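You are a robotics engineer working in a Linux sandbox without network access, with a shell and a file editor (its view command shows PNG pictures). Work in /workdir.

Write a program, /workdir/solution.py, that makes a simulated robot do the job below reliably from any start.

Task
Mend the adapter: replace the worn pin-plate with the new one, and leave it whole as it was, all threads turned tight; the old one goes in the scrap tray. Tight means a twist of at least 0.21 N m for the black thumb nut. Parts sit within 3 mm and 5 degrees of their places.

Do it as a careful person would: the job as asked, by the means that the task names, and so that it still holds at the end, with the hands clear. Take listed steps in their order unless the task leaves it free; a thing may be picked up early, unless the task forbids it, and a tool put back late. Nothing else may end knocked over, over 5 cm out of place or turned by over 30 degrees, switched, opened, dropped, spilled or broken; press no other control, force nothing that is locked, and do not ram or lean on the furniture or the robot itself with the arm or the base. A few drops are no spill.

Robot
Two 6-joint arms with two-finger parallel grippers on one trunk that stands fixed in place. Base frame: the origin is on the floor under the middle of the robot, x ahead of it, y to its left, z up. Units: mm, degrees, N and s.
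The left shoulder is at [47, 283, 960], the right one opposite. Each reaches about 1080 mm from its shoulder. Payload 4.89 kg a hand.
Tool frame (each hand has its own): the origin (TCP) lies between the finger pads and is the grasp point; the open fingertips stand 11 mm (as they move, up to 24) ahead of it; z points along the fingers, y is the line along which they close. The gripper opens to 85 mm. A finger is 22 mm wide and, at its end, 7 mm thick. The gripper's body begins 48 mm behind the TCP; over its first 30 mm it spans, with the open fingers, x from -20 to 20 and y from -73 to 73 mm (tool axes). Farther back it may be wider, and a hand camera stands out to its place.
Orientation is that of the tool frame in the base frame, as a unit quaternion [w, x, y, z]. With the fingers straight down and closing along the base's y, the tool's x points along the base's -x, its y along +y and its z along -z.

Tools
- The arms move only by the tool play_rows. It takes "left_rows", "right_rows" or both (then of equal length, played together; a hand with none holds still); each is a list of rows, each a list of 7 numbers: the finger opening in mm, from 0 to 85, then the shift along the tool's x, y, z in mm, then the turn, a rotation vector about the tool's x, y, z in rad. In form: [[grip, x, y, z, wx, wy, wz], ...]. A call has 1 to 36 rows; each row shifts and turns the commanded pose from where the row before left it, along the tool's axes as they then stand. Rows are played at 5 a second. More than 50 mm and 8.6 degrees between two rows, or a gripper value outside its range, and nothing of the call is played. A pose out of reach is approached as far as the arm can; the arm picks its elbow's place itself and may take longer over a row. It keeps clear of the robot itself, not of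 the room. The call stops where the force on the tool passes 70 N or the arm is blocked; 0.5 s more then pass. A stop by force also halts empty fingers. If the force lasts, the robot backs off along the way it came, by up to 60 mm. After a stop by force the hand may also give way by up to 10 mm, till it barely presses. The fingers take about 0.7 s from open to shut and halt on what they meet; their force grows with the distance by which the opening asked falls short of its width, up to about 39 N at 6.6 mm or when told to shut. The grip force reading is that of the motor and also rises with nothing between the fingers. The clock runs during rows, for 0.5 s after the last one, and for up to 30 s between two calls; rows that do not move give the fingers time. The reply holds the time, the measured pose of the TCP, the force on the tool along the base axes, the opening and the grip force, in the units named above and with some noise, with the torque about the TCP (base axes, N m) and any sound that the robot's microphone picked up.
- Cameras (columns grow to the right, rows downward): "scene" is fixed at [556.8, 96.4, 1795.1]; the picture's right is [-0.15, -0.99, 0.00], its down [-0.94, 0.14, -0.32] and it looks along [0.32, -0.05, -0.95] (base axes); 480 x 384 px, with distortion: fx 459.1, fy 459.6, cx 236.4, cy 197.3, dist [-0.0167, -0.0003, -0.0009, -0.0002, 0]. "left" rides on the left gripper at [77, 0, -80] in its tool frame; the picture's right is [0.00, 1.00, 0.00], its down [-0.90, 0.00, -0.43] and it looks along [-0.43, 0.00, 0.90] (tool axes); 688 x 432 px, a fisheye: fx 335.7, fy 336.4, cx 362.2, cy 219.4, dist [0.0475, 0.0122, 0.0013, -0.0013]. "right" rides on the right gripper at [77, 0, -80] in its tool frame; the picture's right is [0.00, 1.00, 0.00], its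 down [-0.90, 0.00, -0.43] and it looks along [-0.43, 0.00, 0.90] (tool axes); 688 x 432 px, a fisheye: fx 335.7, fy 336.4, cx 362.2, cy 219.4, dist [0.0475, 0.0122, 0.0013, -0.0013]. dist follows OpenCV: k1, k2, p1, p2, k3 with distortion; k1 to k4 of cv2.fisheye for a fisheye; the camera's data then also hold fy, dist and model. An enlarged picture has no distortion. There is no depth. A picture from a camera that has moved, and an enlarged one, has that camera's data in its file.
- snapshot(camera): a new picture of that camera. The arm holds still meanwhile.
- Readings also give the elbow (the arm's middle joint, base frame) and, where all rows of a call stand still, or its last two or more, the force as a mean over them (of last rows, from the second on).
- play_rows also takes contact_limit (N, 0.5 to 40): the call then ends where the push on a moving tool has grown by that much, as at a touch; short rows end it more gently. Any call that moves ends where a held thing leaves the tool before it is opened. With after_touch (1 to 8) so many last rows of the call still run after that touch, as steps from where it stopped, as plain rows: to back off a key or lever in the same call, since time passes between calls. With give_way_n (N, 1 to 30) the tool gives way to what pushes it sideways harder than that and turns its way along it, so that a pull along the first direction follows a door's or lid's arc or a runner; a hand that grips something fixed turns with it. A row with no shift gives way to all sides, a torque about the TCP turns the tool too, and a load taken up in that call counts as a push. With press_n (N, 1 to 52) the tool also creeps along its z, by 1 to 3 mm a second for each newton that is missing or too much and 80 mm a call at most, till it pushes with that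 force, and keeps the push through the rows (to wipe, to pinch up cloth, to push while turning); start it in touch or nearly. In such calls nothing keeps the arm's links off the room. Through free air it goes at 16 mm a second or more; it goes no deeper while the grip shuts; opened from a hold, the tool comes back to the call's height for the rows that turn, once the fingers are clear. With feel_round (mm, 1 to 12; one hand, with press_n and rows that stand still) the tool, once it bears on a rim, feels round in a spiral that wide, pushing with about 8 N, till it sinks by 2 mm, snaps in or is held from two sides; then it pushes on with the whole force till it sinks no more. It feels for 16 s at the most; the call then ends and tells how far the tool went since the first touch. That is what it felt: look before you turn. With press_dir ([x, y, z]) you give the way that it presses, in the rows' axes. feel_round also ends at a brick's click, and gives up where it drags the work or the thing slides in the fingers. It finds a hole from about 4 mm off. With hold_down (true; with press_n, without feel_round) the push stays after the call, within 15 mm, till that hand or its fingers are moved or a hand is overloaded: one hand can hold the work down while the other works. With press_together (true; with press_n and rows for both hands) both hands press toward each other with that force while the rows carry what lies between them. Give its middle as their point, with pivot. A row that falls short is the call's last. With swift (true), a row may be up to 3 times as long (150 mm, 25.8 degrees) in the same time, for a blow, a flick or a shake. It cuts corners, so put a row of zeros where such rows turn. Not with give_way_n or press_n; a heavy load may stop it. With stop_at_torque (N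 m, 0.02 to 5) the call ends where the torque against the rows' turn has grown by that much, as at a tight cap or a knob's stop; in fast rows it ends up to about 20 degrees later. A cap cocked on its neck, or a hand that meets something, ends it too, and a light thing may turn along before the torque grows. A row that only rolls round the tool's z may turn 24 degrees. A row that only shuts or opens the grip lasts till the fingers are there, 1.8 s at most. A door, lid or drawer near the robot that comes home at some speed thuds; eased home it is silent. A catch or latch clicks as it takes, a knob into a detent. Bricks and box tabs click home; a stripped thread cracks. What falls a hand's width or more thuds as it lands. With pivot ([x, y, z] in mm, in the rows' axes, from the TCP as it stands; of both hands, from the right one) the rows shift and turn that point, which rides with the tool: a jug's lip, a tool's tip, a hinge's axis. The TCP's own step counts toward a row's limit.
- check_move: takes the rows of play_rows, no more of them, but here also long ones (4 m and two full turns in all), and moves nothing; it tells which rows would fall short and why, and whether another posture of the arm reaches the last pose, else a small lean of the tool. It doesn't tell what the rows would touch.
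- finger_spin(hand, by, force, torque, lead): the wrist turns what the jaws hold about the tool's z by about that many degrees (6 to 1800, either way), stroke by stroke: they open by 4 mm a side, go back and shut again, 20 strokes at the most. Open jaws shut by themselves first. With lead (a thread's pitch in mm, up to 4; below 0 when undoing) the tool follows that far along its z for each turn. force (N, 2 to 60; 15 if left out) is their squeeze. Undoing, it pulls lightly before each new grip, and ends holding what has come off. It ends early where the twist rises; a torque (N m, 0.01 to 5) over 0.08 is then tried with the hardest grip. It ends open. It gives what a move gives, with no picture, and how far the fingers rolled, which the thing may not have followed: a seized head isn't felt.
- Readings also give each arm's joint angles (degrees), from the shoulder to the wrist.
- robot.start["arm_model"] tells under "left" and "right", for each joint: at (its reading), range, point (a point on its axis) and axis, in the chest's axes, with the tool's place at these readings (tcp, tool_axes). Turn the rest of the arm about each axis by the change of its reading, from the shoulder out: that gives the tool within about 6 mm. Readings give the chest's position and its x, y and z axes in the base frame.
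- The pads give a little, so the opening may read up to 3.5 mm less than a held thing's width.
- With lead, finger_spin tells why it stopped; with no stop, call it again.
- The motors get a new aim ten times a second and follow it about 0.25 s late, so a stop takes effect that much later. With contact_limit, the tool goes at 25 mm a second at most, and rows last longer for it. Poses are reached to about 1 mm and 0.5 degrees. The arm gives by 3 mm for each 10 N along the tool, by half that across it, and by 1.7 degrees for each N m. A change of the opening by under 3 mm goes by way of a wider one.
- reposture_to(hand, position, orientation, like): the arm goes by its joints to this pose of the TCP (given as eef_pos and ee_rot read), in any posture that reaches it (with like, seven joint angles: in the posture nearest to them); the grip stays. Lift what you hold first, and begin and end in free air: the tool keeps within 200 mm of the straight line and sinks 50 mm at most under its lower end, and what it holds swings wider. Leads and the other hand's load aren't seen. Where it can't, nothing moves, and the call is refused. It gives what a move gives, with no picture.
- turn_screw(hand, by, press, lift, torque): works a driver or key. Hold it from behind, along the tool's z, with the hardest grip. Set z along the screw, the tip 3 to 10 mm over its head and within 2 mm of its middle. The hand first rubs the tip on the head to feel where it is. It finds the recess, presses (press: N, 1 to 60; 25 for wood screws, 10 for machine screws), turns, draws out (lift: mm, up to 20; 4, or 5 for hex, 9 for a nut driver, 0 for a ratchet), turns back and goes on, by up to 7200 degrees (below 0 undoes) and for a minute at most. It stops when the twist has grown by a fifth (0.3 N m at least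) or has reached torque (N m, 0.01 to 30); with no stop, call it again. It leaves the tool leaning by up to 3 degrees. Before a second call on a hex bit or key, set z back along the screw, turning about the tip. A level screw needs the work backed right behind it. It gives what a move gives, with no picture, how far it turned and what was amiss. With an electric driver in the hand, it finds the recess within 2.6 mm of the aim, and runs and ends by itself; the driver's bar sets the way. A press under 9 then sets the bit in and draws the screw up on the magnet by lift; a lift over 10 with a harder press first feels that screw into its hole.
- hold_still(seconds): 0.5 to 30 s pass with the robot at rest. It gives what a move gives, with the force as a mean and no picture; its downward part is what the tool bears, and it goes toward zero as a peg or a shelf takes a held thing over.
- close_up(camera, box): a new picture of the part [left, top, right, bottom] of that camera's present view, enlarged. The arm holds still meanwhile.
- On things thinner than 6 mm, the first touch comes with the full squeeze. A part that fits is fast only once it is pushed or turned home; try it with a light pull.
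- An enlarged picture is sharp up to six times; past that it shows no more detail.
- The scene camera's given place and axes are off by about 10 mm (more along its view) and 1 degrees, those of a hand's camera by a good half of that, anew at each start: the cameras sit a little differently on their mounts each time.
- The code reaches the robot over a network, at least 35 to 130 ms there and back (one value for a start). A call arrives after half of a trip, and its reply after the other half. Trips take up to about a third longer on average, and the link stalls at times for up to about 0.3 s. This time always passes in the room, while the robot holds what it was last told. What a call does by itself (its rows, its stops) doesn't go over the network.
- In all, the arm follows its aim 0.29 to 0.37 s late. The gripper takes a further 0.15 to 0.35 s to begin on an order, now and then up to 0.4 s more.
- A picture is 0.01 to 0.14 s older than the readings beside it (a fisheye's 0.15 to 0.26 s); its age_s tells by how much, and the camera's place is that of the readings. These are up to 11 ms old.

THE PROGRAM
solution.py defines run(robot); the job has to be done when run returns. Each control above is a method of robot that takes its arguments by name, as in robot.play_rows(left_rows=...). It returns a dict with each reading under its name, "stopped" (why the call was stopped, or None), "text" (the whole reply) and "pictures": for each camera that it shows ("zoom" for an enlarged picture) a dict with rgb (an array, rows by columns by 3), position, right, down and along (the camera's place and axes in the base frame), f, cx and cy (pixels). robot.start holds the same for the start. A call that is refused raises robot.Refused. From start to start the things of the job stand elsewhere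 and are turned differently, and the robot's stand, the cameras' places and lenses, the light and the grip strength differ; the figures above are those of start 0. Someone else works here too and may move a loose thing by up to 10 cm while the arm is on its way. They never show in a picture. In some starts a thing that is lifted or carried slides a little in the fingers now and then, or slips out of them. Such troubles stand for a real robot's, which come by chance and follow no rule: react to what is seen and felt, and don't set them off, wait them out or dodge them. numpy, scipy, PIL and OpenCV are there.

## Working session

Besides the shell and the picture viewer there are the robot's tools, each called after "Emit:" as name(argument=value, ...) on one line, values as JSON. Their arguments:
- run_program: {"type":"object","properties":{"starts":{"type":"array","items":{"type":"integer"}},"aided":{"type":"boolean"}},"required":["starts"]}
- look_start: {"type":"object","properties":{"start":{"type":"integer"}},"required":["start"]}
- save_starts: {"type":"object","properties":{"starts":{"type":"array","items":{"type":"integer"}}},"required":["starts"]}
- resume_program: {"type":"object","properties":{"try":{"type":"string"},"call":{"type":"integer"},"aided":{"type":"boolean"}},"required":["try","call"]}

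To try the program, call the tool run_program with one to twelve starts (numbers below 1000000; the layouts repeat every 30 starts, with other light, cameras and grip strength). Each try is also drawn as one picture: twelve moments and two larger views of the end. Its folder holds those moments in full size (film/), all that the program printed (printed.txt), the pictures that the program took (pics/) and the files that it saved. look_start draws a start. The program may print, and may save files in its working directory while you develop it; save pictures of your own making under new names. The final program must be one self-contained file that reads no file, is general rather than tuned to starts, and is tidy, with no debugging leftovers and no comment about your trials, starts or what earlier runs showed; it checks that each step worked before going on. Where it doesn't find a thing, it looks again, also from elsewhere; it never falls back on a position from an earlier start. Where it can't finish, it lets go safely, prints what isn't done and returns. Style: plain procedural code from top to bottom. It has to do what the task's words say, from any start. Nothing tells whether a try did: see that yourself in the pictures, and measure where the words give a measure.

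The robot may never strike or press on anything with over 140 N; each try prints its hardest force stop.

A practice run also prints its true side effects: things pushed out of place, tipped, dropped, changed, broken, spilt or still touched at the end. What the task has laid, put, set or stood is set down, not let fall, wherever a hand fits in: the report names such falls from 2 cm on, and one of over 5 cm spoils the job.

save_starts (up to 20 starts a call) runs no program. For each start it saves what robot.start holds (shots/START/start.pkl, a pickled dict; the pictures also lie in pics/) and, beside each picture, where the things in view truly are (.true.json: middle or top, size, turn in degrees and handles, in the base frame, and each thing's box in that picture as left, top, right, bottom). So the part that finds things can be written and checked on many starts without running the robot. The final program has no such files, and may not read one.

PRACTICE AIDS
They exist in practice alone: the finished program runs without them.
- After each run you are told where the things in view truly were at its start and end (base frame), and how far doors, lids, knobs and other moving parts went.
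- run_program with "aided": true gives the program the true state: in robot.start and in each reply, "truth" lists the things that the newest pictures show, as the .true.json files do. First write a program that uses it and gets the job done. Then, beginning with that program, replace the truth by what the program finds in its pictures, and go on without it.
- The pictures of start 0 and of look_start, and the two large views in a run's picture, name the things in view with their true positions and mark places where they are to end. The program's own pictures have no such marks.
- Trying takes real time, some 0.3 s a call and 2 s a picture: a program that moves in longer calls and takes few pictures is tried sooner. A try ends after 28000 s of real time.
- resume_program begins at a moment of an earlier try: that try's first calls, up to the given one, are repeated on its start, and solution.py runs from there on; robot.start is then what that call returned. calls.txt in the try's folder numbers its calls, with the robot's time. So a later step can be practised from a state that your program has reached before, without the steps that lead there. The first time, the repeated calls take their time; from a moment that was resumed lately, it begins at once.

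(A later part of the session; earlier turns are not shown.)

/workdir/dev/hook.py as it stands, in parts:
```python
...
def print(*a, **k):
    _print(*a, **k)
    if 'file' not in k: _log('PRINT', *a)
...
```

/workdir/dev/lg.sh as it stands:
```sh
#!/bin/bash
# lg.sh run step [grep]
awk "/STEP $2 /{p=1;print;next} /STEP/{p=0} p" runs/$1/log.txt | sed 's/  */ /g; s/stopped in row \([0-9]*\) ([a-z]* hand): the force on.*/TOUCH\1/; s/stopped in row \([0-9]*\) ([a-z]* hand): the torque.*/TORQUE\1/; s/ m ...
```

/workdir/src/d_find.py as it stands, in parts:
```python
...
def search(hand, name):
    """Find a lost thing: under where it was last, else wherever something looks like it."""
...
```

```bash
cd /workdir && bash dev/lg.sh 012_start5 12 . 190 | sed -n 1,60p; echo; bash dev/lg.sh 012_start11 11 'on_thread|screw_down|slide_on|lower' 190 | sed -n 1,24p
```

```text
 372 704.6 STEP 12 bring left first nut wall 1278
 374 709.2 travel hover l 17 [694.4 243.9 791.3] [179.7 -0.5 -0.2] q 3.3 F [0.0 0.1 0.8] Mz -0.01 w 40.6
 375 709.2 FIT 049 adopt first nut 0.89 1 [695.82 245.46 740.15 0. 0. 90. ] d [ 0.46 -0.82 0. 0. 0. -0. ] ([696.0 245.0 748.0] -160.0 0) ([835.0 49.0 852.0] -42.0 0)
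 376 710.6 align l 3 [696.0 245.9 786.6] [180.2 0.3 0. ] q 3.9 F [0.0 -0.7 0.1] Mz -0.03 w 40.6
 377 713.0 reach_round l 9 [696.3 245.9 768.0] [180.2 -0.1 0.3] q 3.7 F [-0.4 0.4 0.1] Mz -0.04 w 40.6
 378 714.3 align l 3 [696.2 245.9 768.2] [179.7 -0. -0.3] q 3.3 F [0.6 0.3 -1.2] Mz 0.01 w 40.6
 379 715.6 align l 3 [695.5 245.0 767.0] [180.2 -0.1 0.3] q 3.8 F [0.5 1.6 0.4] Mz -0.02 w 40.6
 380 717.2 set_grip close_on l 3 [695.5 245.0 767.2] [180.2 -0.1 0.3] q 3.8 F [-0.5 -0.6 0.3] Mz 0.0 w 29.3
 381 721.1 travel hover l 16 [834.0 159.3 891.9] [180.2 -0.1 0.3] q 9.3 F [0.7 0.4 -0.8] Mz 0.0 w 29.3
 382 721.1 FIT 050 adopt base 0.96 1 [835.15 105.01 740.15 0. 0. 90.11] d [-0.64 -0.44 0. 0. 0. -0.03] ([833.0 105.0 798.0] -90.0 0)
 383 723.9 roll fit l 9 [833.1 160.5 892.2] [337.6 0. 0.2] q 166.7 F [1.3 -0.6 -0.1] Mz 0.0 w 29.3
 384 723.9 FIT 051 measure_held first nut 0.73 1 [ 832.3 160.43 865.14 0.07 0.59 -112.6 ] d [-0.17 -0.12 -0.02 0. 0. -0. ] ([833.0 160.0 873.0] -3.0 1) ([835.0 49.0 852.0] -42.0 0)
 385 725.4 align l 3 [836.6 160.6 884.6] [338. -0.3 -0.2] q 167.0 F [-0.9 0.4 -0.5] Mz 0.01 w 29.3
 386 726.6 align l 3 [834.5 161.8 884.5] [337.5 0.1 -0.6] q 166.6 F [0.3 -0.2 -0.1] Mz -0.02 w 29.3
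 387 727.9 align l 3 [836.2 160.7 885.1] [337.5 0.1 -0.5] q 166.6 F [0.4 -0.2 0.8] Mz 0.0 w 29.3
 388 729.2 align l 3 [836.3 160.8 885.0] [337.6 -0.3 -0.2] q 166.5 F [0.1 -0.3 -0.2] Mz -0.01 w 29.3
 389 730.5 align l 3 [835.0 161.5 884.7] [337.5 0.1 -0.5] q 166.6 F [0.6 -0.1 -0.6] Mz 0.01 w 29.3
 390 731.8 align l 3 [835.9 160.9 884.4] [338. -0.3 -0.2] q 167.0 F [-0.3 0.4 -0.1] Mz -0.01 w 29.3
 391 734.0 lower l 14 [835.5 161.2 878.8] [338. -0.4 -0. ] q 167.0 F [-0.4 -0.1 0.0] Mz 0.03 w 29.3 TOUCH8
 392 737.8 roll screw_down l 16 [835.4 161.0 877.6] [ 3.7 -0.1 -0.3] q -167.3 F [-2.3 -2.4 3.6] Mz 0.02 w 29.3
 393 739.1 on_thread l 3 [835.4 161.0 877.6] [ 3.8 0.1 -0.3] q -167.1 F [-0.3 -2.8 -0.6] Mz -0.01 w 29.3
 393 739.1 PRINT Trying again: the first nut has not caught its thread.
 394 741.1 travel hover l 7 [834.6 161.9 883.2] [3.9 0.3 0.1] q -167.0 F [-2.0 -2.8 -22.5] Mz 0.02 w 29.3
 395 741.1 FIT 052 adopt base 0.78 1 [833.07 107.21 740.15 0. 0. 91.22] d [2.21 2.07 0. 0. 0. 1.11] ([832.0 108.0 801.0] -90.0 2)
 396 745.3 roll fit l 16 [836.5 161.9 888.0] [337.9 0.5 -0.6] q 167.0 F [-0.1 0.3 -19.4] Mz 0.01 w 29.3
 397 745.3 FIT 053 measure_held first nut 0.74 1 [ 838.11 160.93 860.83 0.5 -0.2 -112.38] d [ 0.24 2.31 -0.1 0. -0. -0. ] ([836.0 162.0 865.0] -7.0 2) ([835.0 51.0 853.0] -43.0 2)
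 397 745.3 PRINT The first nut has not gone on; it is gripped anew.
 398 751.9 travel park l 36 [728.3 227.6 898.5] [149.7 -0.1 -0.2] q -25.3 F [0.3 -0.4 0.2] Mz 0.03 w 0.0 stopped in row 28 (left hand): the held thing left the tool; the commanded pose is no
 399 753.8 set_grip follow l 3 [727.5 226.8 898.2] [149.7 -0.1 -0.2] q -25.2 F [-0.5 0.4 -0.4] Mz 0.0 w 39.7
 399 753.8 PRINT Trying again: the first nut has slipped out of the fingers.
 401 757.2 travel examine l 10 [697.0 229.3 910.3] [179.8 -0.3 -0.2] q 4.8 F [0.0 -0.3 -0.8] Mz 0.01 w 85.4
 404 760.8 travel examine l 11 [687.4 348.1 910.9] [180.3 -0. 0.2] q -5.4 F [-0.3 -0.1 -0.8] Mz 0.06 w 85.4
 407 764.5 travel examine l 12 [586.5 231.0 910.1] [179.8 0.1 -0. ] q 5.8 F [0.0 -0.1 -0.5] Mz -0.02 w 85.4
 410 768.2 travel examine l 12 [688.3 107.9 907.5] [179.8 0.1 -0. ] q 15.3 F [0.0 0.5 0.1] Mz 0.0 w 85.4
 411 768.2 EXAMINE 054 first nut [727.24 228.94] True [828.22 166.87 863.83] yaw 91 tilt 0 q 0.66 ([728.0 228.0 859.0] 170.0 0) ([789.0 134.0 852.0] -9.0 0) 24s
 413 778.6 travel hover l 12 [828.1 168.0 909.0] [181.7 -0.1 -0. ] q 10.3 F [0.1 -0.7 0.4] Mz 0.01 w 41.1
 414 778.6 FIT 055 adopt first nut 0.02 1 [821. 164.03 855.83 -0. -0. 91.25] d [-2.68 7.28 0. 0. 0. -0. ] ([728.0 228.0 859.0] 170.0 0) ([789.0 134.0 852.0] -9.0 0)
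 414 778.6 PRINT Trying again: the first nut is not to be seen.
 416 781.5 travel examine l 7 [799.2 166.6 909.1] [180.2 -0.1 -0. ] q 9.2 F [-0.6 -0.8 -0.1] Mz 0.01 w 85.2
 419 785.1 travel examine l 11 [788.0 287.7 912.2] [179.5 0.5 -0. ] q -0.4 F [0.0 -0.3 0.5] Mz -0.02 w 85.2
 422 788.9 travel examine l 12 [687.3 166.1 911.2] [180.2 -0.1 -0.3] q 10.8 F [-0.1 -0.8 -1.0] Mz -0.01 w 85.2
 425 792.7 travel examine l 12 [789.2 46.6 910.9] [179.8 -0.2 0.1] q 17.3 F [-0.1 0.3 -0.4] Mz 0.01 w 85.2
 426 792.7 EXAMINE 056 first nut [828.22 166.87] True [788.38 133.9 852.38] yaw 70 tilt 0 q 0.96 ([728.0 228.0 859.0] 170.0 0) ([789.0 134.0 852.0] -9.0 0) 24s
 428 803.2 travel hover l 9 [786.9 133.8 895.1] [160.4 0.2 0.3] q -8.0 F [-0.3 -0.1 -0.1] Mz -0.03 w 40.5
 429 803.2 FIT 057 adopt first nut 0.82 1 [789.02 134.17 844.38 -0. 0. 70.45] d [ 0.47 -0.51 0. 0. 0. -0.01] ([728.0 228.0 859.0] 170.0 0) ([789.0 134.0 852.0] -9.0 0)
 430 804.7 align l 3 [788.9 134.6 891.7] [160.4 -0.1 -0.1] q -8.1 F [-0.5 0.5 0.5] Mz -0.01 w 40.5
 431 807.1 reach_round l 9 [789.9 134.1 871.2] [160.4 -0.1 -0.1] q -8.1 F [-0.7 -0.9 0.3] Mz -0.04 w 40.5
 432 808.4 align l 3 [788.6 133.8 872.4] [160.4 -0.1 -0.1] q -8.0 F [-0.3 0.3 0.3] Mz 0.0 w 40.5
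 433 809.7 align l 3 [789.2 134.6 871.5] [160.9 0.2 0.3] q -7.6 F [-0.3 0.1 0.3] Mz 0.03 w 40.5
 434 811.7 set_grip close_on l 3 [789.0 134.1 871.6] [160.7 0.2 0.3] q -7.7 F [-0.5 -1.4 -0.3] Mz -0.09 w 29.5
 435 814.2 travel hover l 9 [832.6 159.3 888.4] [161. 0. 0.1] q -9.8 F [5.2 -9.0 -8.8] Mz 0.2 w 30.0
 436 814.2 FIT 058 adopt base 0.15 1 [840.23 110.62 740.15 0. 0. 94.05] d [ 3.25 -7.23 0. 0. 0. 2.83] ([790.0 187.0 805.0] -36.0 5)
 437 816.6 travel find l 7 [833.1 160.5 889.7] [160.8 0.3 -0.2] q -10.0 F [7.5 -7.6 -7.4] Mz 0.1 w 30.0
 438 816.6 FIT 059 adopt base 0.62 4 [1073.31 77.13 740.15 0. 0. 172.75] d [-278.18 -66.15 0. 0. 0. 27.75] ([791.0 188.0 805.0] -35.0 5)
 439 820.6 travel hover l 13 [915.2 129.6 898.6] [160.5 0.5 0.3] q -9.0 F [0.7 -0.1 -0.8] Mz -0.02 w 0.0 stopped in row 7 (left hand): the held thing left the tool; the commanded pose is now
 440 822.5 set_grip follow l 3 [915.1 128.8 898.1] [160.5 0.5 0.3] q -9.0 F [1.2 0.1 -0.6] Mz 0.03 w 39.8
 440 822.5 PRINT Trying again: the first nut has slipped out of the fingers.
 442 825.8 travel examine l 9 [885.5 129.8 909.1] [180. 0.1 -0.1] q 10.6 F [0.1 -0.8 -0.1] Mz 0.01 w 85.1
 445 829.5 travel examine l 11 [874.9 250.2 910.3] [180. 0. -0.1] q 2.5 F [-0.6 -0.4 0.0] Mz 0.03 w 85.1
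 448 833.4 travel examine l 12 [774.5 129.4 911.0] [180. 0. -0.1] q 12.1 F [-0.7 -0.3 0.3] Mz 0.0 w 85.1

 266 545.6 lower l 14 [835.5 49.0 879.9] [330.3 -0.3 -0.2] q 166.8 F [-1.2 0.8 0.0] Mz 0.02 w 30.1 TOUCH8
 267 549.5 roll screw_down l 16 [835.7 49.3 880.2] [-3.6 -0.3 -0.1] q -167.1 F [-3.1 -0.2 0.3] Mz 0.01 w 30.1
 268 551.2 on_thread l 3 [836.8 49.5 883.7] [-3.7 -0.4 -0.2] q -167.2 F [0.4 0.3 -0.7] Mz -0.02 w 30.1
 275 562.1 lower l 14 [836.8 49.6 882.7] [330.5 -0.3 -0.3] q 166.9 F [-0.2 0.6 0.4] Mz 0.03 w 30.1 TOUCH6
 276 563.4 slide_on l 3 [836.1 48.6 885.4] [330.5 -0.3 -0.3] q 167.0 F [0.7 0.2 0.0] Mz 0.01 w 30.1
 285 575.2 lower l 14 [835.0 48.9 878.9] [330.5 -0.7 -0.4] q 166.9 F [-0.5 0.2 0.8] Mz 0.01 w 30.1 TOUCH8
 286 579.1 roll screw_down l 16 [835.1 49.1 877.7] [-3.7 -0.5 -0.2] q -167.2 F [-0.2 -3.3 -0.8] Mz 0.03 w 30.1
 287 580.5 on_thread l 3 [835.1 49.1 877.7] [-3.7 -0.5 -0.1] q -167.2 F [0.7 -3.3 -4.8] Mz 0.02 w 30.1
 288 581.8 on_thread l 3 [835.1 49.1 877.7] [-3.7 -0.6 -0.1] q -167.2 F [-0.3 -3.0 -0.5] Mz 0.05 w 30.1
 293 594.7 roll screw_down l 16 [834.7 49.2 876.3] [-3.8 -0.5 -0.1] q -167.3 F [-2.3 -2.3 0.5] Mz 0.08 w 29.6
 298 608.0 roll screw_down l 16 [834.8 49.2 874.4] [-3.9 0.1 -0. ] q -167.2 F [1.0 -3.4 -0.3] Mz 0.05 w 29.1
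 303 621.0 roll screw_down l 16 [834.8 48.9 873.8] [-3.6 -0.1 -0.1] q -166.9 F [-0.6 -0.6 -0.6] Mz 0.03 w 29.2
 308 633.7 roll screw_down l 16 [834.1 49.1 872.9] [-3.8 0.2 0.2] q -167.1 F [1.1 -3.9 1.4] Mz 0.01 w 29.3
 313 647.0 roll screw_down l 16 [834.8 49.1 871.2] [-3.6 -0.1 0.1] q -166.9 F [0.0 0.9 0.2] Mz 0.02 w 29.7
 318 658.2 roll screw_down l 16 [834.6 49.2 871.3] [165.9 -0.1 0.1] q 2.5 F [-1.8 -0.8 -1.0] Mz -0.08 w 29.6 TORQUE9
```

```bash
cd /workdir && bash dev/lg.sh 012_start1 7 . 150 | sed -n 12,110p
```

```text
 202 411.9 align l 3 [885.7 104.7 881.6] [270. -0.1 0.7] q 102.1 F [0.0 0.4 -2.1] Mz 0.02 w 50.0
 203 413.2 align l 3 [884.9 106.0 880.6] [269.5 -0.1 0.7] q 101.6 F [0.2 0.0 -1.5] Mz -0.04 w 50.0
 204 414.4 align l 3 [885.8 104.8 881.4] [269.5 -0.1 0.7] q 101.6 F [-0.3 -0.4 -1.4] Mz 0.01 w 50.0
 205 415.7 align l 3 [885.8 104.9 881.9] [270. -0.2 0.2] q 102.1 F [-0.4 0.2 -0.8] Mz -0.03 w 50.0
 206 417.0 align l 3 [885.1 106.1 880.2] [270. -0.6 0.9] q 101.9 F [-0.4 -0.2 -0.6] Mz -0.02 w 50.0
 207 418.2 align l 3 [886.4 106.0 881.3] [269.5 -0.1 0.7] q 101.6 F [-0.4 -0.9 -1.2] Mz -0.01 w 50.0
 208 422.1 lower l 36 [885.1 105.8 868.2] [269.6 -0.3 0.6] q 101.6 F [0.7 0.3 0.1] Mz 0.0 w 50.0 TOUCH16
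 209 423.3 slide_on l 3 [884.9 106.0 871.4] [269.6 0. 0.6] q 101.7 F [0.6 -0.2 -1.6] Mz -0.03 w 50.0
 210 423.3 FIT 022 measure_held new pin-plate 0.97 1 [884.67 105.76 848.18 0.23 0.02 89.5 ] d [ 0.03 0.06 -0.12 -0. -0.1 -0.01] ([885.0 106.0 858.0] -
 211 424.8 align l 3 [885.7 104.8 870.9] [269.6 0. 0.6] q 101.8 F [-0.5 0.1 -2.3] Mz 0.0 w 50.0
 212 426.0 align l 3 [886.0 105.8 870.9] [270.2 -0.6 0.7] q 102.0 F [0.0 -0.2 -1.9] Mz 0.0 w 50.0
 213 427.3 align l 3 [885.6 104.9 870.3] [269.6 0. 0.6] q 101.7 F [0.1 -0.2 -1.3] Mz -0.01 w 50.0
 214 428.6 align l 3 [884.8 106.0 870.8] [269.6 0. 0.6] q 101.6 F [0.8 0.2 -1.1] Mz 0.0 w 50.0
 215 429.8 align l 3 [885.7 105.8 870.4] [270. -0.6 0.2] q 101.9 F [-0.4 -0.8 -1.6] Mz -0.07 w 50.0
 216 431.0 lower l 36 [885.7 104.8 869.8] [270. -0.6 0.2] q 102.0 F [-1.4 0.1 -1.7] Mz -0.04 w 50.0 TOUCH3
 217 432.3 slide_on l 3 [885.7 104.7 872.1] [270. -0.6 0.2] q 102.0 F [0.2 0.7 -0.8] Mz -0.04 w 50.0
 218 432.3 FIT 023 measure_held new pin-plate 0.97 1 [885.67 104.19 848.93 -0.45 -0.47 89.91] d [-0.01 -0.01 0.04 -0.01 0.03 -0. ] ([886.0 104.0 859.0
 219 433.7 align l 3 [885.9 105.9 872.6] [269.8 0. 0.6] q 101.9 F [-0.2 -0.7 -2.1] Mz 0.01 w 50.0
 220 435.0 align l 3 [885.9 105.8 872.7] [269.8 -0.1 0.7] q 102.0 F [1.2 -0.2 -1.6] Mz -0.04 w 50.0
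 221 436.2 align l 3 [884.8 105.1 872.3] [269.4 -0.5 0.8] q 101.4 F [-0.2 -0.1 -0.9] Mz 0.02 w 50.0
 222 437.5 align l 3 [886.0 105.8 871.5] [269.9 0. 0.6] q 101.9 F [-0.6 -0.7 -1.8] Mz 0.01 w 50.0
 223 438.8 align l 3 [886.0 105.7 872.2] [269.9 -0.2 0.6] q 101.9 F [0.3 0.6 -0.8] Mz -0.04 w 50.0
 224 440.1 align l 3 [885.7 105.0 872.7] [269.9 -0.2 0.6] q 102.0 F [0.5 -0.3 -1.0] Mz 0.0 w 50.0
 225 442.1 lower l 36 [886.2 105.0 868.2] [269.8 -0.4 0.7] q 101.9 F [0.4 1.2 0.7] Mz 0.03 w 50.0 TOUCH7
 226 443.3 slide_on l 3 [885.8 105.0 870.8] [269.8 -0.3 0.6] q 102.0 F [1.1 0.4 -1.0] Mz -0.02 w 50.0
 227 443.3 FIT 024 measure_held new pin-plate 0.97 1 [885.55 104.64 847.54 -0.07 0.01 89.73] d [ 0.02 0.02 -0.08 -0. -0.06 -0.01] ([886.0 105.0 857.0]
 228 444.8 align l 3 [886.1 106.0 871.0] [269.8 -0.2 0.6] q 101.8 F [-0.9 -1.1 -1.0] Mz -0.07 w 50.0
 229 446.1 align l 3 [886.1 106.0 871.0] [269.8 -0.2 0.6] q 101.8 F [-0.4 -0.3 -1.8] Mz -0.05 w 50.0
 230 447.3 align l 3 [886.6 104.7 870.4] [269.4 -0.3 0.5] q 101.5 F [-2.1 1.0 -1.6] Mz -0.16 w 50.0
 231 448.6 align l 3 [886.6 104.7 870.5] [269.5 -0.2 0.7] q 101.6 F [-2.8 1.5 -2.1] Mz -0.21 w 50.0
 232 449.9 align l 3 [885.9 104.7 870.4] [270.2 -0.2 0.8] q 102.2 F [-2.7 -0.1 -1.2] Mz -0.17 w 50.0
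 233 451.1 align l 3 [886.2 106.0 871.8] [269.8 -0.3 0.5] q 101.8 F [-3.5 -0.5 -1.5] Mz -0.19 w 50.0
 234 452.4 align l 3 [886.2 105.6 870.9] [269.8 -0.3 0.5] q 101.7 F [-3.2 -0.3 -1.2] Mz -0.22 w 50.0
 235 453.7 lower l 36 [886.1 105.2 869.1] [269.8 -0.2 0.6] q 101.8 F [-4.6 -0.2 -1.5] Mz -0.27 w 50.0 TOUCH4
 236 455.0 slide_on l 3 [886.0 105.8 871.5] [269.8 -0.2 0.6] q 101.8 F [-3.7 1.2 -2.7] Mz -0.22 w 50.0
 237 455.0 FIT 025 measure_held new pin-plate 0.97 1 [885.79 105.46 848.3 -0.03 -0.07 89.72] d [-0.01 -0.01 0.06 -0. 0.04 -0.01] ([886.0 105.0 858.0] 
 238 456.4 align l 3 [885.8 105.6 873.5] [270. -0.4 0.4] q 102.0 F [-2.1 -1.3 -1.3] Mz -0.1 w 50.0
 239 457.6 align l 3 [886.1 106.1 870.8] [270. -0.2 0.9] q 101.9 F [-0.5 -1.4 -3.2] Mz -0.05 w 50.0
 240 458.9 align l 3 [885.4 106.0 871.2] [269.8 -0.4 0.6] q 101.9 F [-1.0 -2.9 -1.9] Mz -0.05 w 50.0
 241 460.2 lower l 36 [886.0 106.1 869.5] [269.9 -0.3 0.5] q 101.9 F [-1.0 -0.4 -2.3] Mz -0.04 w 50.0 TOUCH4
 242 461.4 slide_on l 3 [885.2 106.1 872.0] [270. -0.4 0.4] q 101.9 F [-0.1 0.3 -1.1] Mz 0.02 w 50.0
 243 461.4 FIT 026 measure_held new pin-plate 0.97 1 [885.07 105.69 848.78 -0.18 -0.24 89.87] d [ 0. -0.01 -0.02 -0. -0.02 -0.01] ([885.0 106.0 859.0]
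 244 462.8 align l 3 [885.3 105.9 872.3] [269.4 0.2 0.8] q 101.5 F [0.7 -0.8 -1.6] Mz 0.01 w 50.0
 245 464.1 align l 3 [885.1 105.3 872.9] [269.8 -0.3 0.5] q 101.9 F [-0.5 0.3 -1.5] Mz 0.0 w 50.0
 246 466.2 lower l 36 [884.9 105.4 867.3] [269.8 -0.6 0.4] q 101.8 F [-0.5 1.1 -1.2] Mz 0.01 w 50.0 TOUCH8
 247 467.5 slide_on l 3 [884.4 106.1 869.2] [270. -0.5 0.8] q 101.9 F [-0.3 -0.6 -1.5] Mz 0.04 w 50.0
 248 467.5 FIT 027 measure_held new pin-plate 0.97 1 [884.08 105.67 845.89 -0.21 0.16 89.85] d [ 0.01 0.02 -0.09 -0.01 -0.05 -0.02] ([884.0 106.0 856.
 249 468.9 align l 3 [886.1 104.3 870.4] [269.9 0. 0.6] q 102.0 F [-0.1 -0.3 -2.3] Mz 0.03 w 50.0
 250 470.1 align l 3 [885.1 105.2 870.5] [269.8 -0.6 0.3] q 101.9 F [-0.3 0.3 -1.6] Mz 0.01 w 50.0
 251 471.4 align l 3 [885.9 104.3 869.8] [269.8 0.1 0.7] q 102.1 F [0.0 2.4 -2.3] Mz 0.03 w 50.0
 252 473.1 lower l 36 [886.0 104.3 868.4] [269.9 -0.1 0.7] q 102.0 F [0.1 0.5 0.4] Mz -0.04 w 50.0 TOUCH5
 253 474.3 slide_on l 3 [886.2 104.3 870.3] [269.7 0.2 0.8] q 101.8 F [-2.2 0.3 -2.6] Mz -0.12 w 50.0
 254 474.3 FIT 028 measure_held new pin-plate 0.97 1 [885.89 104.12 847.06 0.37 0.16 89.53] d [-0.01 -0.01 0.07 -0. 0.07 0.01] ([886.0 104.0 857.0] -9
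 255 475.7 align l 3 [886.7 104.5 870.0] [269.2 -0.3 0.7] q 101.2 F [-5.0 2.7 -1.6] Mz -0.3 w 50.0
 256 477.0 align l 3 [885.9 104.6 870.7] [270. -0.2 0.6] q 102.1 F [-5.9 0.0 -2.0] Mz -0.26 w 50.0
 257 478.2 align l 3 [886.3 105.7 870.9] [269.6 -0.3 1.1] q 101.6 F [-7.4 -1.8 -2.2] Mz -0.4 w 50.0
 258 479.5 align l 3 [886.2 105.8 870.7] [269.5 -0.4 0.7] q 101.5 F [-10.0 1.2 -0.9] Mz -0.57 w 50.0
 259 480.8 align l 3 [887.2 105.5 871.5] [269.7 0. 1. ] q 101.8 F [-12.0 2.3 -0.8] Mz -0.71 w 50.0
 260 482.4 lower l 36 [886.2 104.5 869.9] [269.6 -0.2 0.8] q 101.6 F [-1.1 -0.5 -1.5] Mz -0.06 w 50.0 TOUCH5
 261 483.7 slide_on l 3 [886.8 105.2 871.3] [269.4 -0.2 1. ] q 101.3 F [-3.2 -0.7 -1.5] Mz -0.16 w 50.0
 262 483.7 FIT 029 measure_held new pin-plate 0.97 1 [886.42 104.89 848.04 0.06 0.31 89.18] d [ 0. 0.01 -0.02 -0. -0.02 -0.03] ([887.0 105.0 858.0] -9
 263 485.1 align l 3 [886.0 106.1 872.5] [270.2 -0.3 0.6] q 102.1 F [-0.7 -2.8 -2.1] Mz -0.08 w 50.0
 264 486.3 align l 3 [886.1 106.1 872.5] [270. -0.4 0.6] q 101.9 F [-0.7 -5.0 -2.3] Mz -0.02 w 50.0
 265 487.6 align l 3 [886.3 106.1 872.7] [269.8 -0.3 0.5] q 101.8 F [-1.9 -6.6 -1.9] Mz -0.05 w 50.0
 266 488.9 align l 3 [886.3 106.1 872.7] [269.8 -0.3 0.5] q 101.8 F [-0.4 -6.8 -1.5] Mz -0.11 w 50.0
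 267 490.1 align l 3 [886.4 106.1 872.8] [269.8 -0.2 0.8] q 101.8 F [0.7 -9.8 -1.3] Mz 0.07 w 50.0
 268 491.4 align l 3 [886.3 106.1 872.6] [269.8 -0.3 0.8] q 101.7 F [0.0 -9.3 -0.5] Mz 0.04 w 50.0
 269 492.6 align l 3 [886.2 106.2 872.5] [269.8 -0.4 0.6] q 101.7 F [0.5 -11.8 -2.4] Mz 0.07 w 50.0
 270 493.9 lower l 36 [885.9 106.2 872.8] [269.9 -0.6 0.4] q 101.8 F [0.1 -1.6 -1.3] Mz -0.02 w 50.0 TOUCH4
 271 495.2 slide_on l 3 [885.7 106.2 874.4] [270. -0.6 0.4] q 101.9 F [0.4 0.1 -1.3] Mz 0.02 w 50.0
 272 495.2 FIT 030 measure_held new pin-plate 0.97 1 [885.58 105.71 851.21 -0.4 -0.25 89.85] d [-0.01 -0.02 0.07 -0. 0.06 0.01] ([886.0 106.0 861.0] -
 273 496.6 align l 3 [884.4 105.5 875.4] [269.8 -0.2 0.5] q 102.0 F [2.8 -1.6 -1.8] Mz 0.19 w 50.0
 274 497.9 align l 3 [884.4 106.1 875.1] [270. -0.2 0.5] q 102.0 F [3.5 -2.0 -1.6] Mz 0.24 w 50.0
 275 499.6 lower l 36 [884.7 106.1 872.3] [269.7 -0.2 0.6] q 101.7 F [0.1 -0.5 -1.4] Mz 0.01 w 50.0 TOUCH6
 276 500.9 slide_on l 3 [884.3 106.0 874.0] [269.8 -0.2 0.5] q 101.9 F [3.6 -3.7 -4.0] Mz 0.14 w 50.0
 277 500.9 FIT 031 measure_held new pin-plate 0.97 1 [884.16 105.67 850.83 -0.02 -0.18 89.69] d [-0.01 -0.01 0.02 -0. 0.02 0.01] ([884.0 106.0 861.0] 
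 278 502.3 align l 3 [884.6 105.8 875.5] [270. -0.1 1.1] q 102.0 F [0.2 -0.6 -1.9] Mz 0.02 w 50.0
 279 503.6 align l 3 [884.7 104.5 875.3] [269.7 -0.2 0.4] q 101.8 F [2.2 0.4 -2.1] Mz 0.1 w 50.0
 280 504.9 lower l 36 [885.0 104.6 874.1] [269.5 -0.2 0.5] q 101.6 F [0.8 0.7 -0.8] Mz 0.03 w 50.0 TOUCH4
 281 506.2 slide_on l 3 [884.5 104.6 876.1] [269.7 -0.2 0.4] q 101.8 F [3.0 -0.7 -1.5] Mz 0.14 w 50.0
 282 506.2 FIT 032 measure_held new pin-plate 0.97 1 [884.39 104.24 852.93 -0.09 -0.26 89.53] d [ 0. 0. -0.01 -0. -0.01 -0. ] ([884.0 104.0 863.0] -90
 283 507.6 align l 3 [885.9 104.4 876.4] [269.7 -0.1 0.9] q 101.8 F [0.3 0.4 -0.3] Mz -0.01 w 50.0
 284 508.8 lower l 36 [886.4 104.3 876.9] [269.7 0.1 0.9] q 101.8 F [0.4 0.5 -0.3] Mz -0.03 w 50.0 TOUCH3
 285 510.0 slide_on l 3 [885.3 103.3 879.6] [269.7 -0.2 0.9] q 101.9 F [0.1 0.4 -0.9] Mz 0.01 w 50.0
 285 510.0 PRINT The new pin-plate has not gone on; it is gripped anew.
 286 511.3 lower l 3 [885.5 103.3 881.2] [269.7 -0.1 0.9] q 101.9 F [0.0 0.0 -1.5] Mz 0.02 w 50.0
 287 518.1 travel park l 30 [828.0 460.6 801.7] [90.4 0.2 -0.5] q -102.7 F [0.3 -0.2 -1.5] Mz 0.0 w 50.0
 288 518.1 FIT 033 measure_held new pin-plate 0.97 1 [828.08 460.93 778.47 -0.04 0.18 -89.77] d [ 0. -0.06 -0.06 -0. -0.05 -0.02] ([828.0 461.0 788.0]
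 290 519.9 set_down l 3 [826.8 460.3 802.1] [89.8 -0. -1. ] q -103.3 F [0.3 -0.3 -1.8] Mz 0.02 w 50.0
 291 522.5 lower l 10 [826.6 459.0 772.7] [89.8 0.1 -0.9] q -103.3 F [0.5 -0.5 -1.7] Mz -0.02 w 50.0
 292 525.1 lower l 23 [826.9 459.4 764.4] [89.8 0.1 -0.9] q -103.3 F [-0.2 0.4 -1.2] Mz -0.01 w 50.0 TOUCH10
 293 526.7 set_grip release l 3 [827.0 459.4 764.4] [89.8 0.1 -0.9] q -103.3 F [0.5 -0.3 -0.6] Mz 0.03 w 61.1
 294 528.4 release l 5 [825.8 459.7 789.2] [89.8 0.1 -0.9] q -103.3 F [0.2 1.1 -0.6] Mz 0.02 w 61.1
 296 530.7 travel hover l 7 [828.4 460.3 790.8] [89.8 0.2 -0. ] q -103.2 F [0.0 -0.1 0.2] Mz -0.04 w 61.1
 297 530.7 FIT 034 adopt new pin-plate 0.97 2 [826.92 459.16 740.58 0. 0. -90.31] d [ 0.84 -0.58 0. 0. 0. -0.16] ([827.0 460.0 751.0] 90.0 0)
 298 532.1 align l 3 [827.4 459.5 783.9] [89.8 0.2 -0. ] q -103.2 F [-0.6 -0.4 0.4] Mz 0.0 w 61.1
 299 534.6 reach_round l 9 [826.0 457.7 762.4] [89.4 -0.2 0.1] q -103.7 F [-0.3 0.4 1.1] Mz 0.02 w 61.1
 300 535.9 align l 3 [827.0 458.5 763.4] [89.8 0.2 -0. ] q -103.1 F [0.1 -0.1 0.3] Mz -0.04 w 61.1
 301 537.1 align l 3 [826.6 460.3 763.7] [89.8 -0.2 0.1] q -103.4 F [-0.3 0.2 0.2] Mz -0.01 w 61.1
```

```bash
cd /workdir && grep -n "press_n\|feel_round\|give_way" -r src_v1 dev/*.py runs/*/calls.txt | cut -c1-150 | head; cat > dev/sl.py <<'E'
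import sys,glob,re
for f in sorted(glob.glob(f'runs/{sys.argv[1]}_start*/log.txt')):
    out={};st=0
    for l in open(f):
        m=re.search(r'STEP (\d+)',l)
        if m: st=int(m[1]); continue
        m=re.search(r' lower l \d+ \[([^\]]*)\] \[ *([-\d.]+).*F \[([^\]]*)\]',l)
        if m and 7<=st<=12:
            z=float(m[1].split(',')[2]); out.setdefault(st,['y%s'%m[2].split('.')[0]]).append('%.0f'%(z-740))
    print(f.split('/')[1],' | '.join(f'{k}: '+' '.join(v) for k,v in out.items()))
E
for r in 009 010 011 012; do python dev/sl.py $r; done
```

```text
dev/base2.py:29:        if r['stopped'] or 'press_n' in kw or 'give_way_n' in kw:
011_start16 
011_start18 7: y270 131 94 96 76 72 | 8: y90 129 87 85
011_start3 7: y89 131 77 73 | 8: y89 138 133 127 127 126 112 130 107 95 91 88 138 130 127 120 109 89 131 128 127 126 90 132 127 123 88 87 132 127 89 85 | 9: y89 151 118 114 | 10: y333 143 | 11: y341 143 139
011_start4 7: y269 132 128 128 128 128 132 123 78 74 | 8: y89 130 93 88 84 | 9: y90 151 128 118 114 | 10: y330 138 | 11: y338 143 143 143 142 142 143 143 142 143 143 142 143 143 143 143 142 143 143 143 143 143 143 143 143 143 142 142 143 143 143 143 142 143 143
012_start1 7: y269 128 130 128 129 130 127 128 130 133 132 134 137 141 33 24 128 128 120 116 103 74 | 8: y89 127 128 113 102 85 | 10: y89 149 146 117 | 11: y331 139 | 12: y338 142 142 143 143 139
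012_start11 7: y83 140 127 94 73 | 8: y90 116 106 84 | 10: y90 125 117 | 11: y330 140 143 139 | 12: y337 139
012_start16 7: y89 32 24 105 74 | 8: y89 137 104 85 | 10: y90 150 150 117 117 | 11: y331 140 | 12: y338 139
012_start18 7: y269 104 88 73 | 8: y89 128 129 96 86 | 10: y89 151 151 151 151 153 119 118 | 11: y331 141 138 | 12: y338 142 141 142 138
012_start20 7: y90 105 74 | 8: y89 127 94 85 | 10: y90 149 116 116 | 11: y331 140 | 12: y338 140
012_start3 7: y89 106 89 74 | 8: y89 109 85 | 10: y90 148 148 148 148 148 116 116 | 11: y333 139 | 12: y341 139
012_start4 7: y269 128 95 73 | 8: y90 127 93 84 | 10: y89 126 116 | 11: y330 138 | 12: y337 138
012_start5 7: y130 142 128 106 75 | 8: y90 128 95 95 94 95 95 95 96 95 90 91 85 | 10: y89 148 147 116 | 11: y330 139 | 12: y338 139
```

```bash
cd /workdir && grep -n "STEP\|PRINT" runs/012_start20/log.txt; grep -n -B12 -A40 "slipped" runs/012_start20/log.txt | sed 's/  */ /g; s/,//g' | cut -c1-200
```

```text
1:   0    0.0 STEP 1 survey wall 0
13:  19   38.9 STEP 2 bring left first nut wall 71
67:  74  166.6 STEP 3 bring left second nut wall 292
124: 132  295.4 STEP 4 bring left bridge wall 544
140: 149  327.4 STEP 5 bring left guide plate wall 591
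151: 160  347.3 PRINT Trying again: the guide plate has slipped out of the fingers.
176: 200  429.4 STEP 6 bring left worn pin-plate wall 761
193: 219  468.5 STEP 7 bring left new pin-plate wall 815
210: 237  510.0 STEP 8 bring left guide plate wall 870
237: 264  559.0 STEP 9 bring left board wall 988
238: 264  559.0 STEP 10 bring left bridge wall 988
270: 296  613.6 STEP 11 bring left second nut wall 1069
332: 358  747.5 PRINT The second nut takes 0.38 N m.
336: 361  751.2 STEP 12 bring left first nut wall 1293
395: 420  875.1 PRINT The first nut takes 0.40 N m.
399: 423  878.5 STEP 13 inspect wall 1484
403: 426  887.8 STEP 14 clear_away wall 1492
427: 458  948.2 PRINT The adapter is mended and tight, and the worn pin-plate is in the scrap tray.
139- 149 327.4 move release l 5 [824.8 355.1 810.1] [89.4 0.7 0.1] q -95.5 F [0.4 -0.6 -0.6] Mz -0.03 w 35.1
140- 149 327.4 STEP 5 bring left guide plate wall 591
141- 151 332.2 travel hover l 16 [886.6 104.5 878.5] [90.5 -0. 0.2] q -77.3 F [0.2 0.0 -0.3] Mz 0.0 w 65.0
142- 152 332.2 FIT 013 adopt base 0.96 1 [884.89 104.78 740.82 0. 0. 90.22] d [-0.34 0.58 0. 0. 0. -0.02] ([883.0 105.0 798.0] -90.0 0)
143- 153 332.2 FIT 014 adopt guide plate 0.94 1 [884.89 104.75 802.82 0. 0. 90.22] d [-0.04 -0. 0. 0. 0. 0. ] ([885.0 105.0 811.0] -90.0 0)
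144- 154 334.8 move align l 6 [885.9 105.9 844.5] [90.5 0. -0.3] q -77.4 F [0.7 1.0 0.1] Mz 0.01 w 65.0
145- 155 336.1 move align l 3 [885.0 104.8 845.3] [90. 0.1 0.2] q -77.8 F [-0.5 0.7 -0.6] Mz 0.01 w 65.0
146- 156 338.7 move reach_round l 9 [884.8 104.0 825.7] [90. 0.1 0.2] q -77.7 F [-0.1 0.0 -0.5] Mz 0.0 w 65.0
147- 157 340.1 move align l 3 [885.0 105.1 824.6] [90.5 0. -0.3] q -77.3 F [0.3 0.6 0.8] Mz -0.01 w 65.0
148- 158 342.0 set_grip close_on l 3 [884.9 105.1 824.7] [90.5 0. -0.2] q -77.3 F [0.5 -0.5 -0.6] Mz -0.01 w 53.8
149- 159 345.1 move lower l 14 [884.7 105.1 875.4] [90.5 0. -0.3] q -77.3 F [0.2 -0.2 -0.7] Mz 0.01 w 0.0 stopped in row 13 (left hand): the held thing left the tool; the commanded pose is now the mea
150- 160 347.3 set_grip follow l 3 [884.7 105.2 876.0] [90.5 0. -0.3] q -77.3 F [-0.2 0.0 1.4] Mz 0.01 w 65.5
151: 160 347.3 PRINT Trying again: the guide plate has slipped out of the fingers.
152- 162 351.8 travel examine l 18 [854.3 104.5 911.0] [179.9 0.1 -0.2] q 12.5 F [0.5 -0.1 1.2] Mz 0.02 w 85.2
153- 165 356.0 travel examine l 11 [844.5 224.6 909.8] [179.9 0. 0.3] q 4.3 F [-0.4 -0.4 -0.9] Mz 0.01 w 85.2
154- 168 360.3 travel examine l 12 [745.9 104.2 910.5] [180.5 0. -0.3] q 14.9 F [0.6 -0.2 -0.7] Mz -0.01 w 85.2
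155- 171 364.5 travel examine l 12 [844.4 -15.7 911.0] [179.9 0.1 0.1] q 20.4 F [0.4 -0.3 -0.7] Mz 0.0 w 85.2
156- 172 364.5 EXAMINE 015 guide plate [884.76 104.75] True [885.07 105.09 808.52] yaw 90 tilt 0 q 0.93 ([885.0 105.0 811.0] -90.0 0) 34s
157- 174 377.8 travel examine l 11 [853.8 104.8 910.6] [179.9 -0.3 0.2] q 12.4 F [-0.1 0.5 0.0] Mz 0.0 w 85.2
158- 177 381.8 travel examine l 11 [844.8 225.1 910.2] [179.9 0.1 0.2] q 4.3 F [1.0 0.5 0.2] Mz 0.01 w 85.2
159- 180 386.0 travel examine l 12 [745.8 104.1 911.2] [179.9 0.1 -0.3] q 14.5 F [0.3 0.6 0.3] Mz -0.02 w 85.2
160- 183 390.1 travel examine l 12 [845.5 -13.8 910.8] [180.5 -0.2 -0.1] q 20.7 F [-0.3 0.1 -0.2] Mz 0.02 w 85.2
161- 184 390.1 EXAMINE 016 board [884.73 104.75] True [885.99 104.74 813.87] yaw 90 tilt 0 q 0.96 ([886.0 105.0 819.0] -90.0 0) 36s
162- 186 403.6 travel hover l 18 [885.6 103.5 879.5] [90.3 0.4 0.1] q -77.4 F [0.5 0.8 -0.3] Mz 0.01 w 65.0
163- 187 403.6 FIT 017 adopt base 0.98 1 [885.11 105.1 740.82 0. 0. 90.26] d [ 0.32 -0.22 0. 0. 0. 0.04] ([883.0 105.0 798.0] -90.0 0)
164- 188 403.6 FIT 018 adopt guide plate 0.96 1 [885.37 105.32 803.52 -0. -0. 90.41] d [-0.09 -0.07 0. 0. 0. -0.1 ] ([885.0 105.0 811.0] -90.0 0)
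165- 189 406.1 move align l 6 [884.8 105.6 845.8] [90.3 -0.1 0.1] q -77.6 F [1.0 0.8 0.4] Mz -0.01 w 65.0
166- 190 408.7 move reach_round l 9 [885.7 105.6 826.6] [90.3 -0.1 0.1] q -77.6 F [-0.3 -0.5 0.5] Mz -0.01 w 65.0
167- 191 410.7 set_grip close_on l 3 [885.6 105.1 826.6] [90.3 -0.1 0.1] q -77.6 F [-0.3 0.0 0.5] Mz 0.05 w 54.3
168- 192 414.3 move lower l 14 [885.5 105.6 881.9] [90.3 -0.1 0.1] q -77.7 F [-1.2 0.8 -1.0] Mz -0.01 w 54.3
169- 193 418.0 travel park l 14 [750.5 118.9 803.3] [90.3 -0.1 0.1] q -76.5 F [-0.8 0.4 -1.1] Mz -0.02 w 54.3
170- 194 418.0 FIT 019 measure_held guide plate 0.92 1 [750.44 118.93 779.95 0.07 -0.02 90.39] d [-0.19 -0.17 -0.27 -0.02 -0.07 -0.02] ([750.0 119.0 788.0] -90.0 0)
171- 196 420.1 move set_down l 3 [750.4 119.8 803.2] [89.8 -0.1 0.1] q -77.1 F [-0.4 0.0 -2.2] Mz -0.04 w 54.3
172- 197 422.9 move lower l 10 [749.7 119.8 773.0] [89.8 -0.1 0.1] q -77.0 F [0.8 0.3 0.0] Mz 0.03 w 54.3
173- 198 425.9 move lower l 23 [749.7 119.7 764.7] [89.7 -0.1 0.1] q -77.1 F [0.8 -0.8 -0.8] Mz -0.05 w 54.3 stopped in row 12 (left hand): the force on the tool changed by as much as was asked; the c
174- 199 427.6 set_grip release l 3 [749.7 119.7 764.7] [89.8 -0.1 0.1] q -77.0 F [0.1 -0.5 -0.4] Mz -0.01 w 65.7
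175- 200 429.4 move release l 5 [750.0 119.3 789.3] [89.8 -0.1 0.1] q -77.0 F [0.9 0.5 0.2] Mz 0.01 w 65.7
176- 200 429.4 STEP 6 bring left worn pin-plate wall 761
177- 202 433.2 travel hover l 14 [884.7 106.0 878.9] [90.3 -0.1 -0.2] q -77.7 F [0.7 0.0 -0.1] Mz -0.02 w 61.6
178- 203 433.2 FIT 020 adopt base 0.98 1 [884.94 105.35 740.82 0. 0. 90.39] d [0.24 0.17 0. 0. 0. 0.13] ([883.0 105.0 798.0] -90.0 0)
179- 204 433.2 FIT 021 adopt worn pin-plate 0.96 1 [885.04 105.07 790.82 0. 0. 90.46] d [-0.28 -0.1 0. 0. 0. 0.08] ([885.0 105.0 801.0] -90.0 0)
180- 205 435.9 move align l 7 [884.4 105.3 834.0] [90.3 -0.1 0.2] q -77.6 F [-0.8 0.2 1.2] Mz -0.01 w 61.6
181- 206 438.5 move reach_round l 9 [885.7 105.0 814.3] [90.3 -0.1 0.2] q -77.6 F [-0.3 0.1 0.2] Mz -0.01 w 61.6
182- 207 439.8 move align l 3 [884.8 104.9 813.5] [90.8 0. -0.3] q -77.1 F [0.5 0.2 -0.2] Mz 0.03 w 61.6
183- 208 441.8 set_grip close_on l 3 [884.9 104.9 813.6] [90.6 -0.1 -0.2] q -77.1 F [0.2 -0.3 -0.3] Mz 0.05 w 49.9
184- 209 445.8 move lower l 16 [884.4 105.2 881.7] [90.8 0. -0.3] q -77.1 F [-0.5 0.1 -1.8] Mz -0.01 w 49.9
185- 210 450.9 travel park l 18 [751.5 280.7 1030.9] [179.7 0. 0. ] q 0.1 F [-0.2 0.2 -1.4] Mz 0.04 w 49.9
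186- 212 457.1 travel park l 20 [734.6 -71.1 803.8] [90.4 0.2 -0.1] q -62.7 F [-0.3 -0.1 -2.0] Mz 0.01 w 49.9
187- 213 457.1 FIT 022 measure_held worn pin-plate 0.97 1 [734.69 -70.92 781.12 0.12 0.17 90.14] d [-0.11 -0.01 0.11 0.01 0.21 -0.08] ([735.0 -71.0 791.0] -90.0 0)
188- 215 459.2 move set_down l 3 [734.9 -70.1 804.5] [89.8 -0.2 -0.1] q -63.4 F [0.4 -0.8 -1.6] Mz 0.01 w 49.9
189- 216 462.2 move lower l 11 [735.3 -69.8 771.4] [89.8 -0.2 -0.1] q -63.5 F [0.3 0.0 -0.5] Mz -0.03 w 49.9
190- 217 465.0 move lower l 23 [736.1 -69.8 763.7] [89.8 -0.2 -0.2] q -63.5 F [-0.6 -0.3 -0.9] Mz -0.04 w 49.9 stopped in row 11 (left hand): the force on the tool changed by as much as was asked; the
191- 218 466.7 set_grip release l 3 [736.1 -69.7 763.7] [89.8 -0.2 -0.2] q -63.5 F [0.0 0.4 -0.7] Mz -0.03 w 60.9
```

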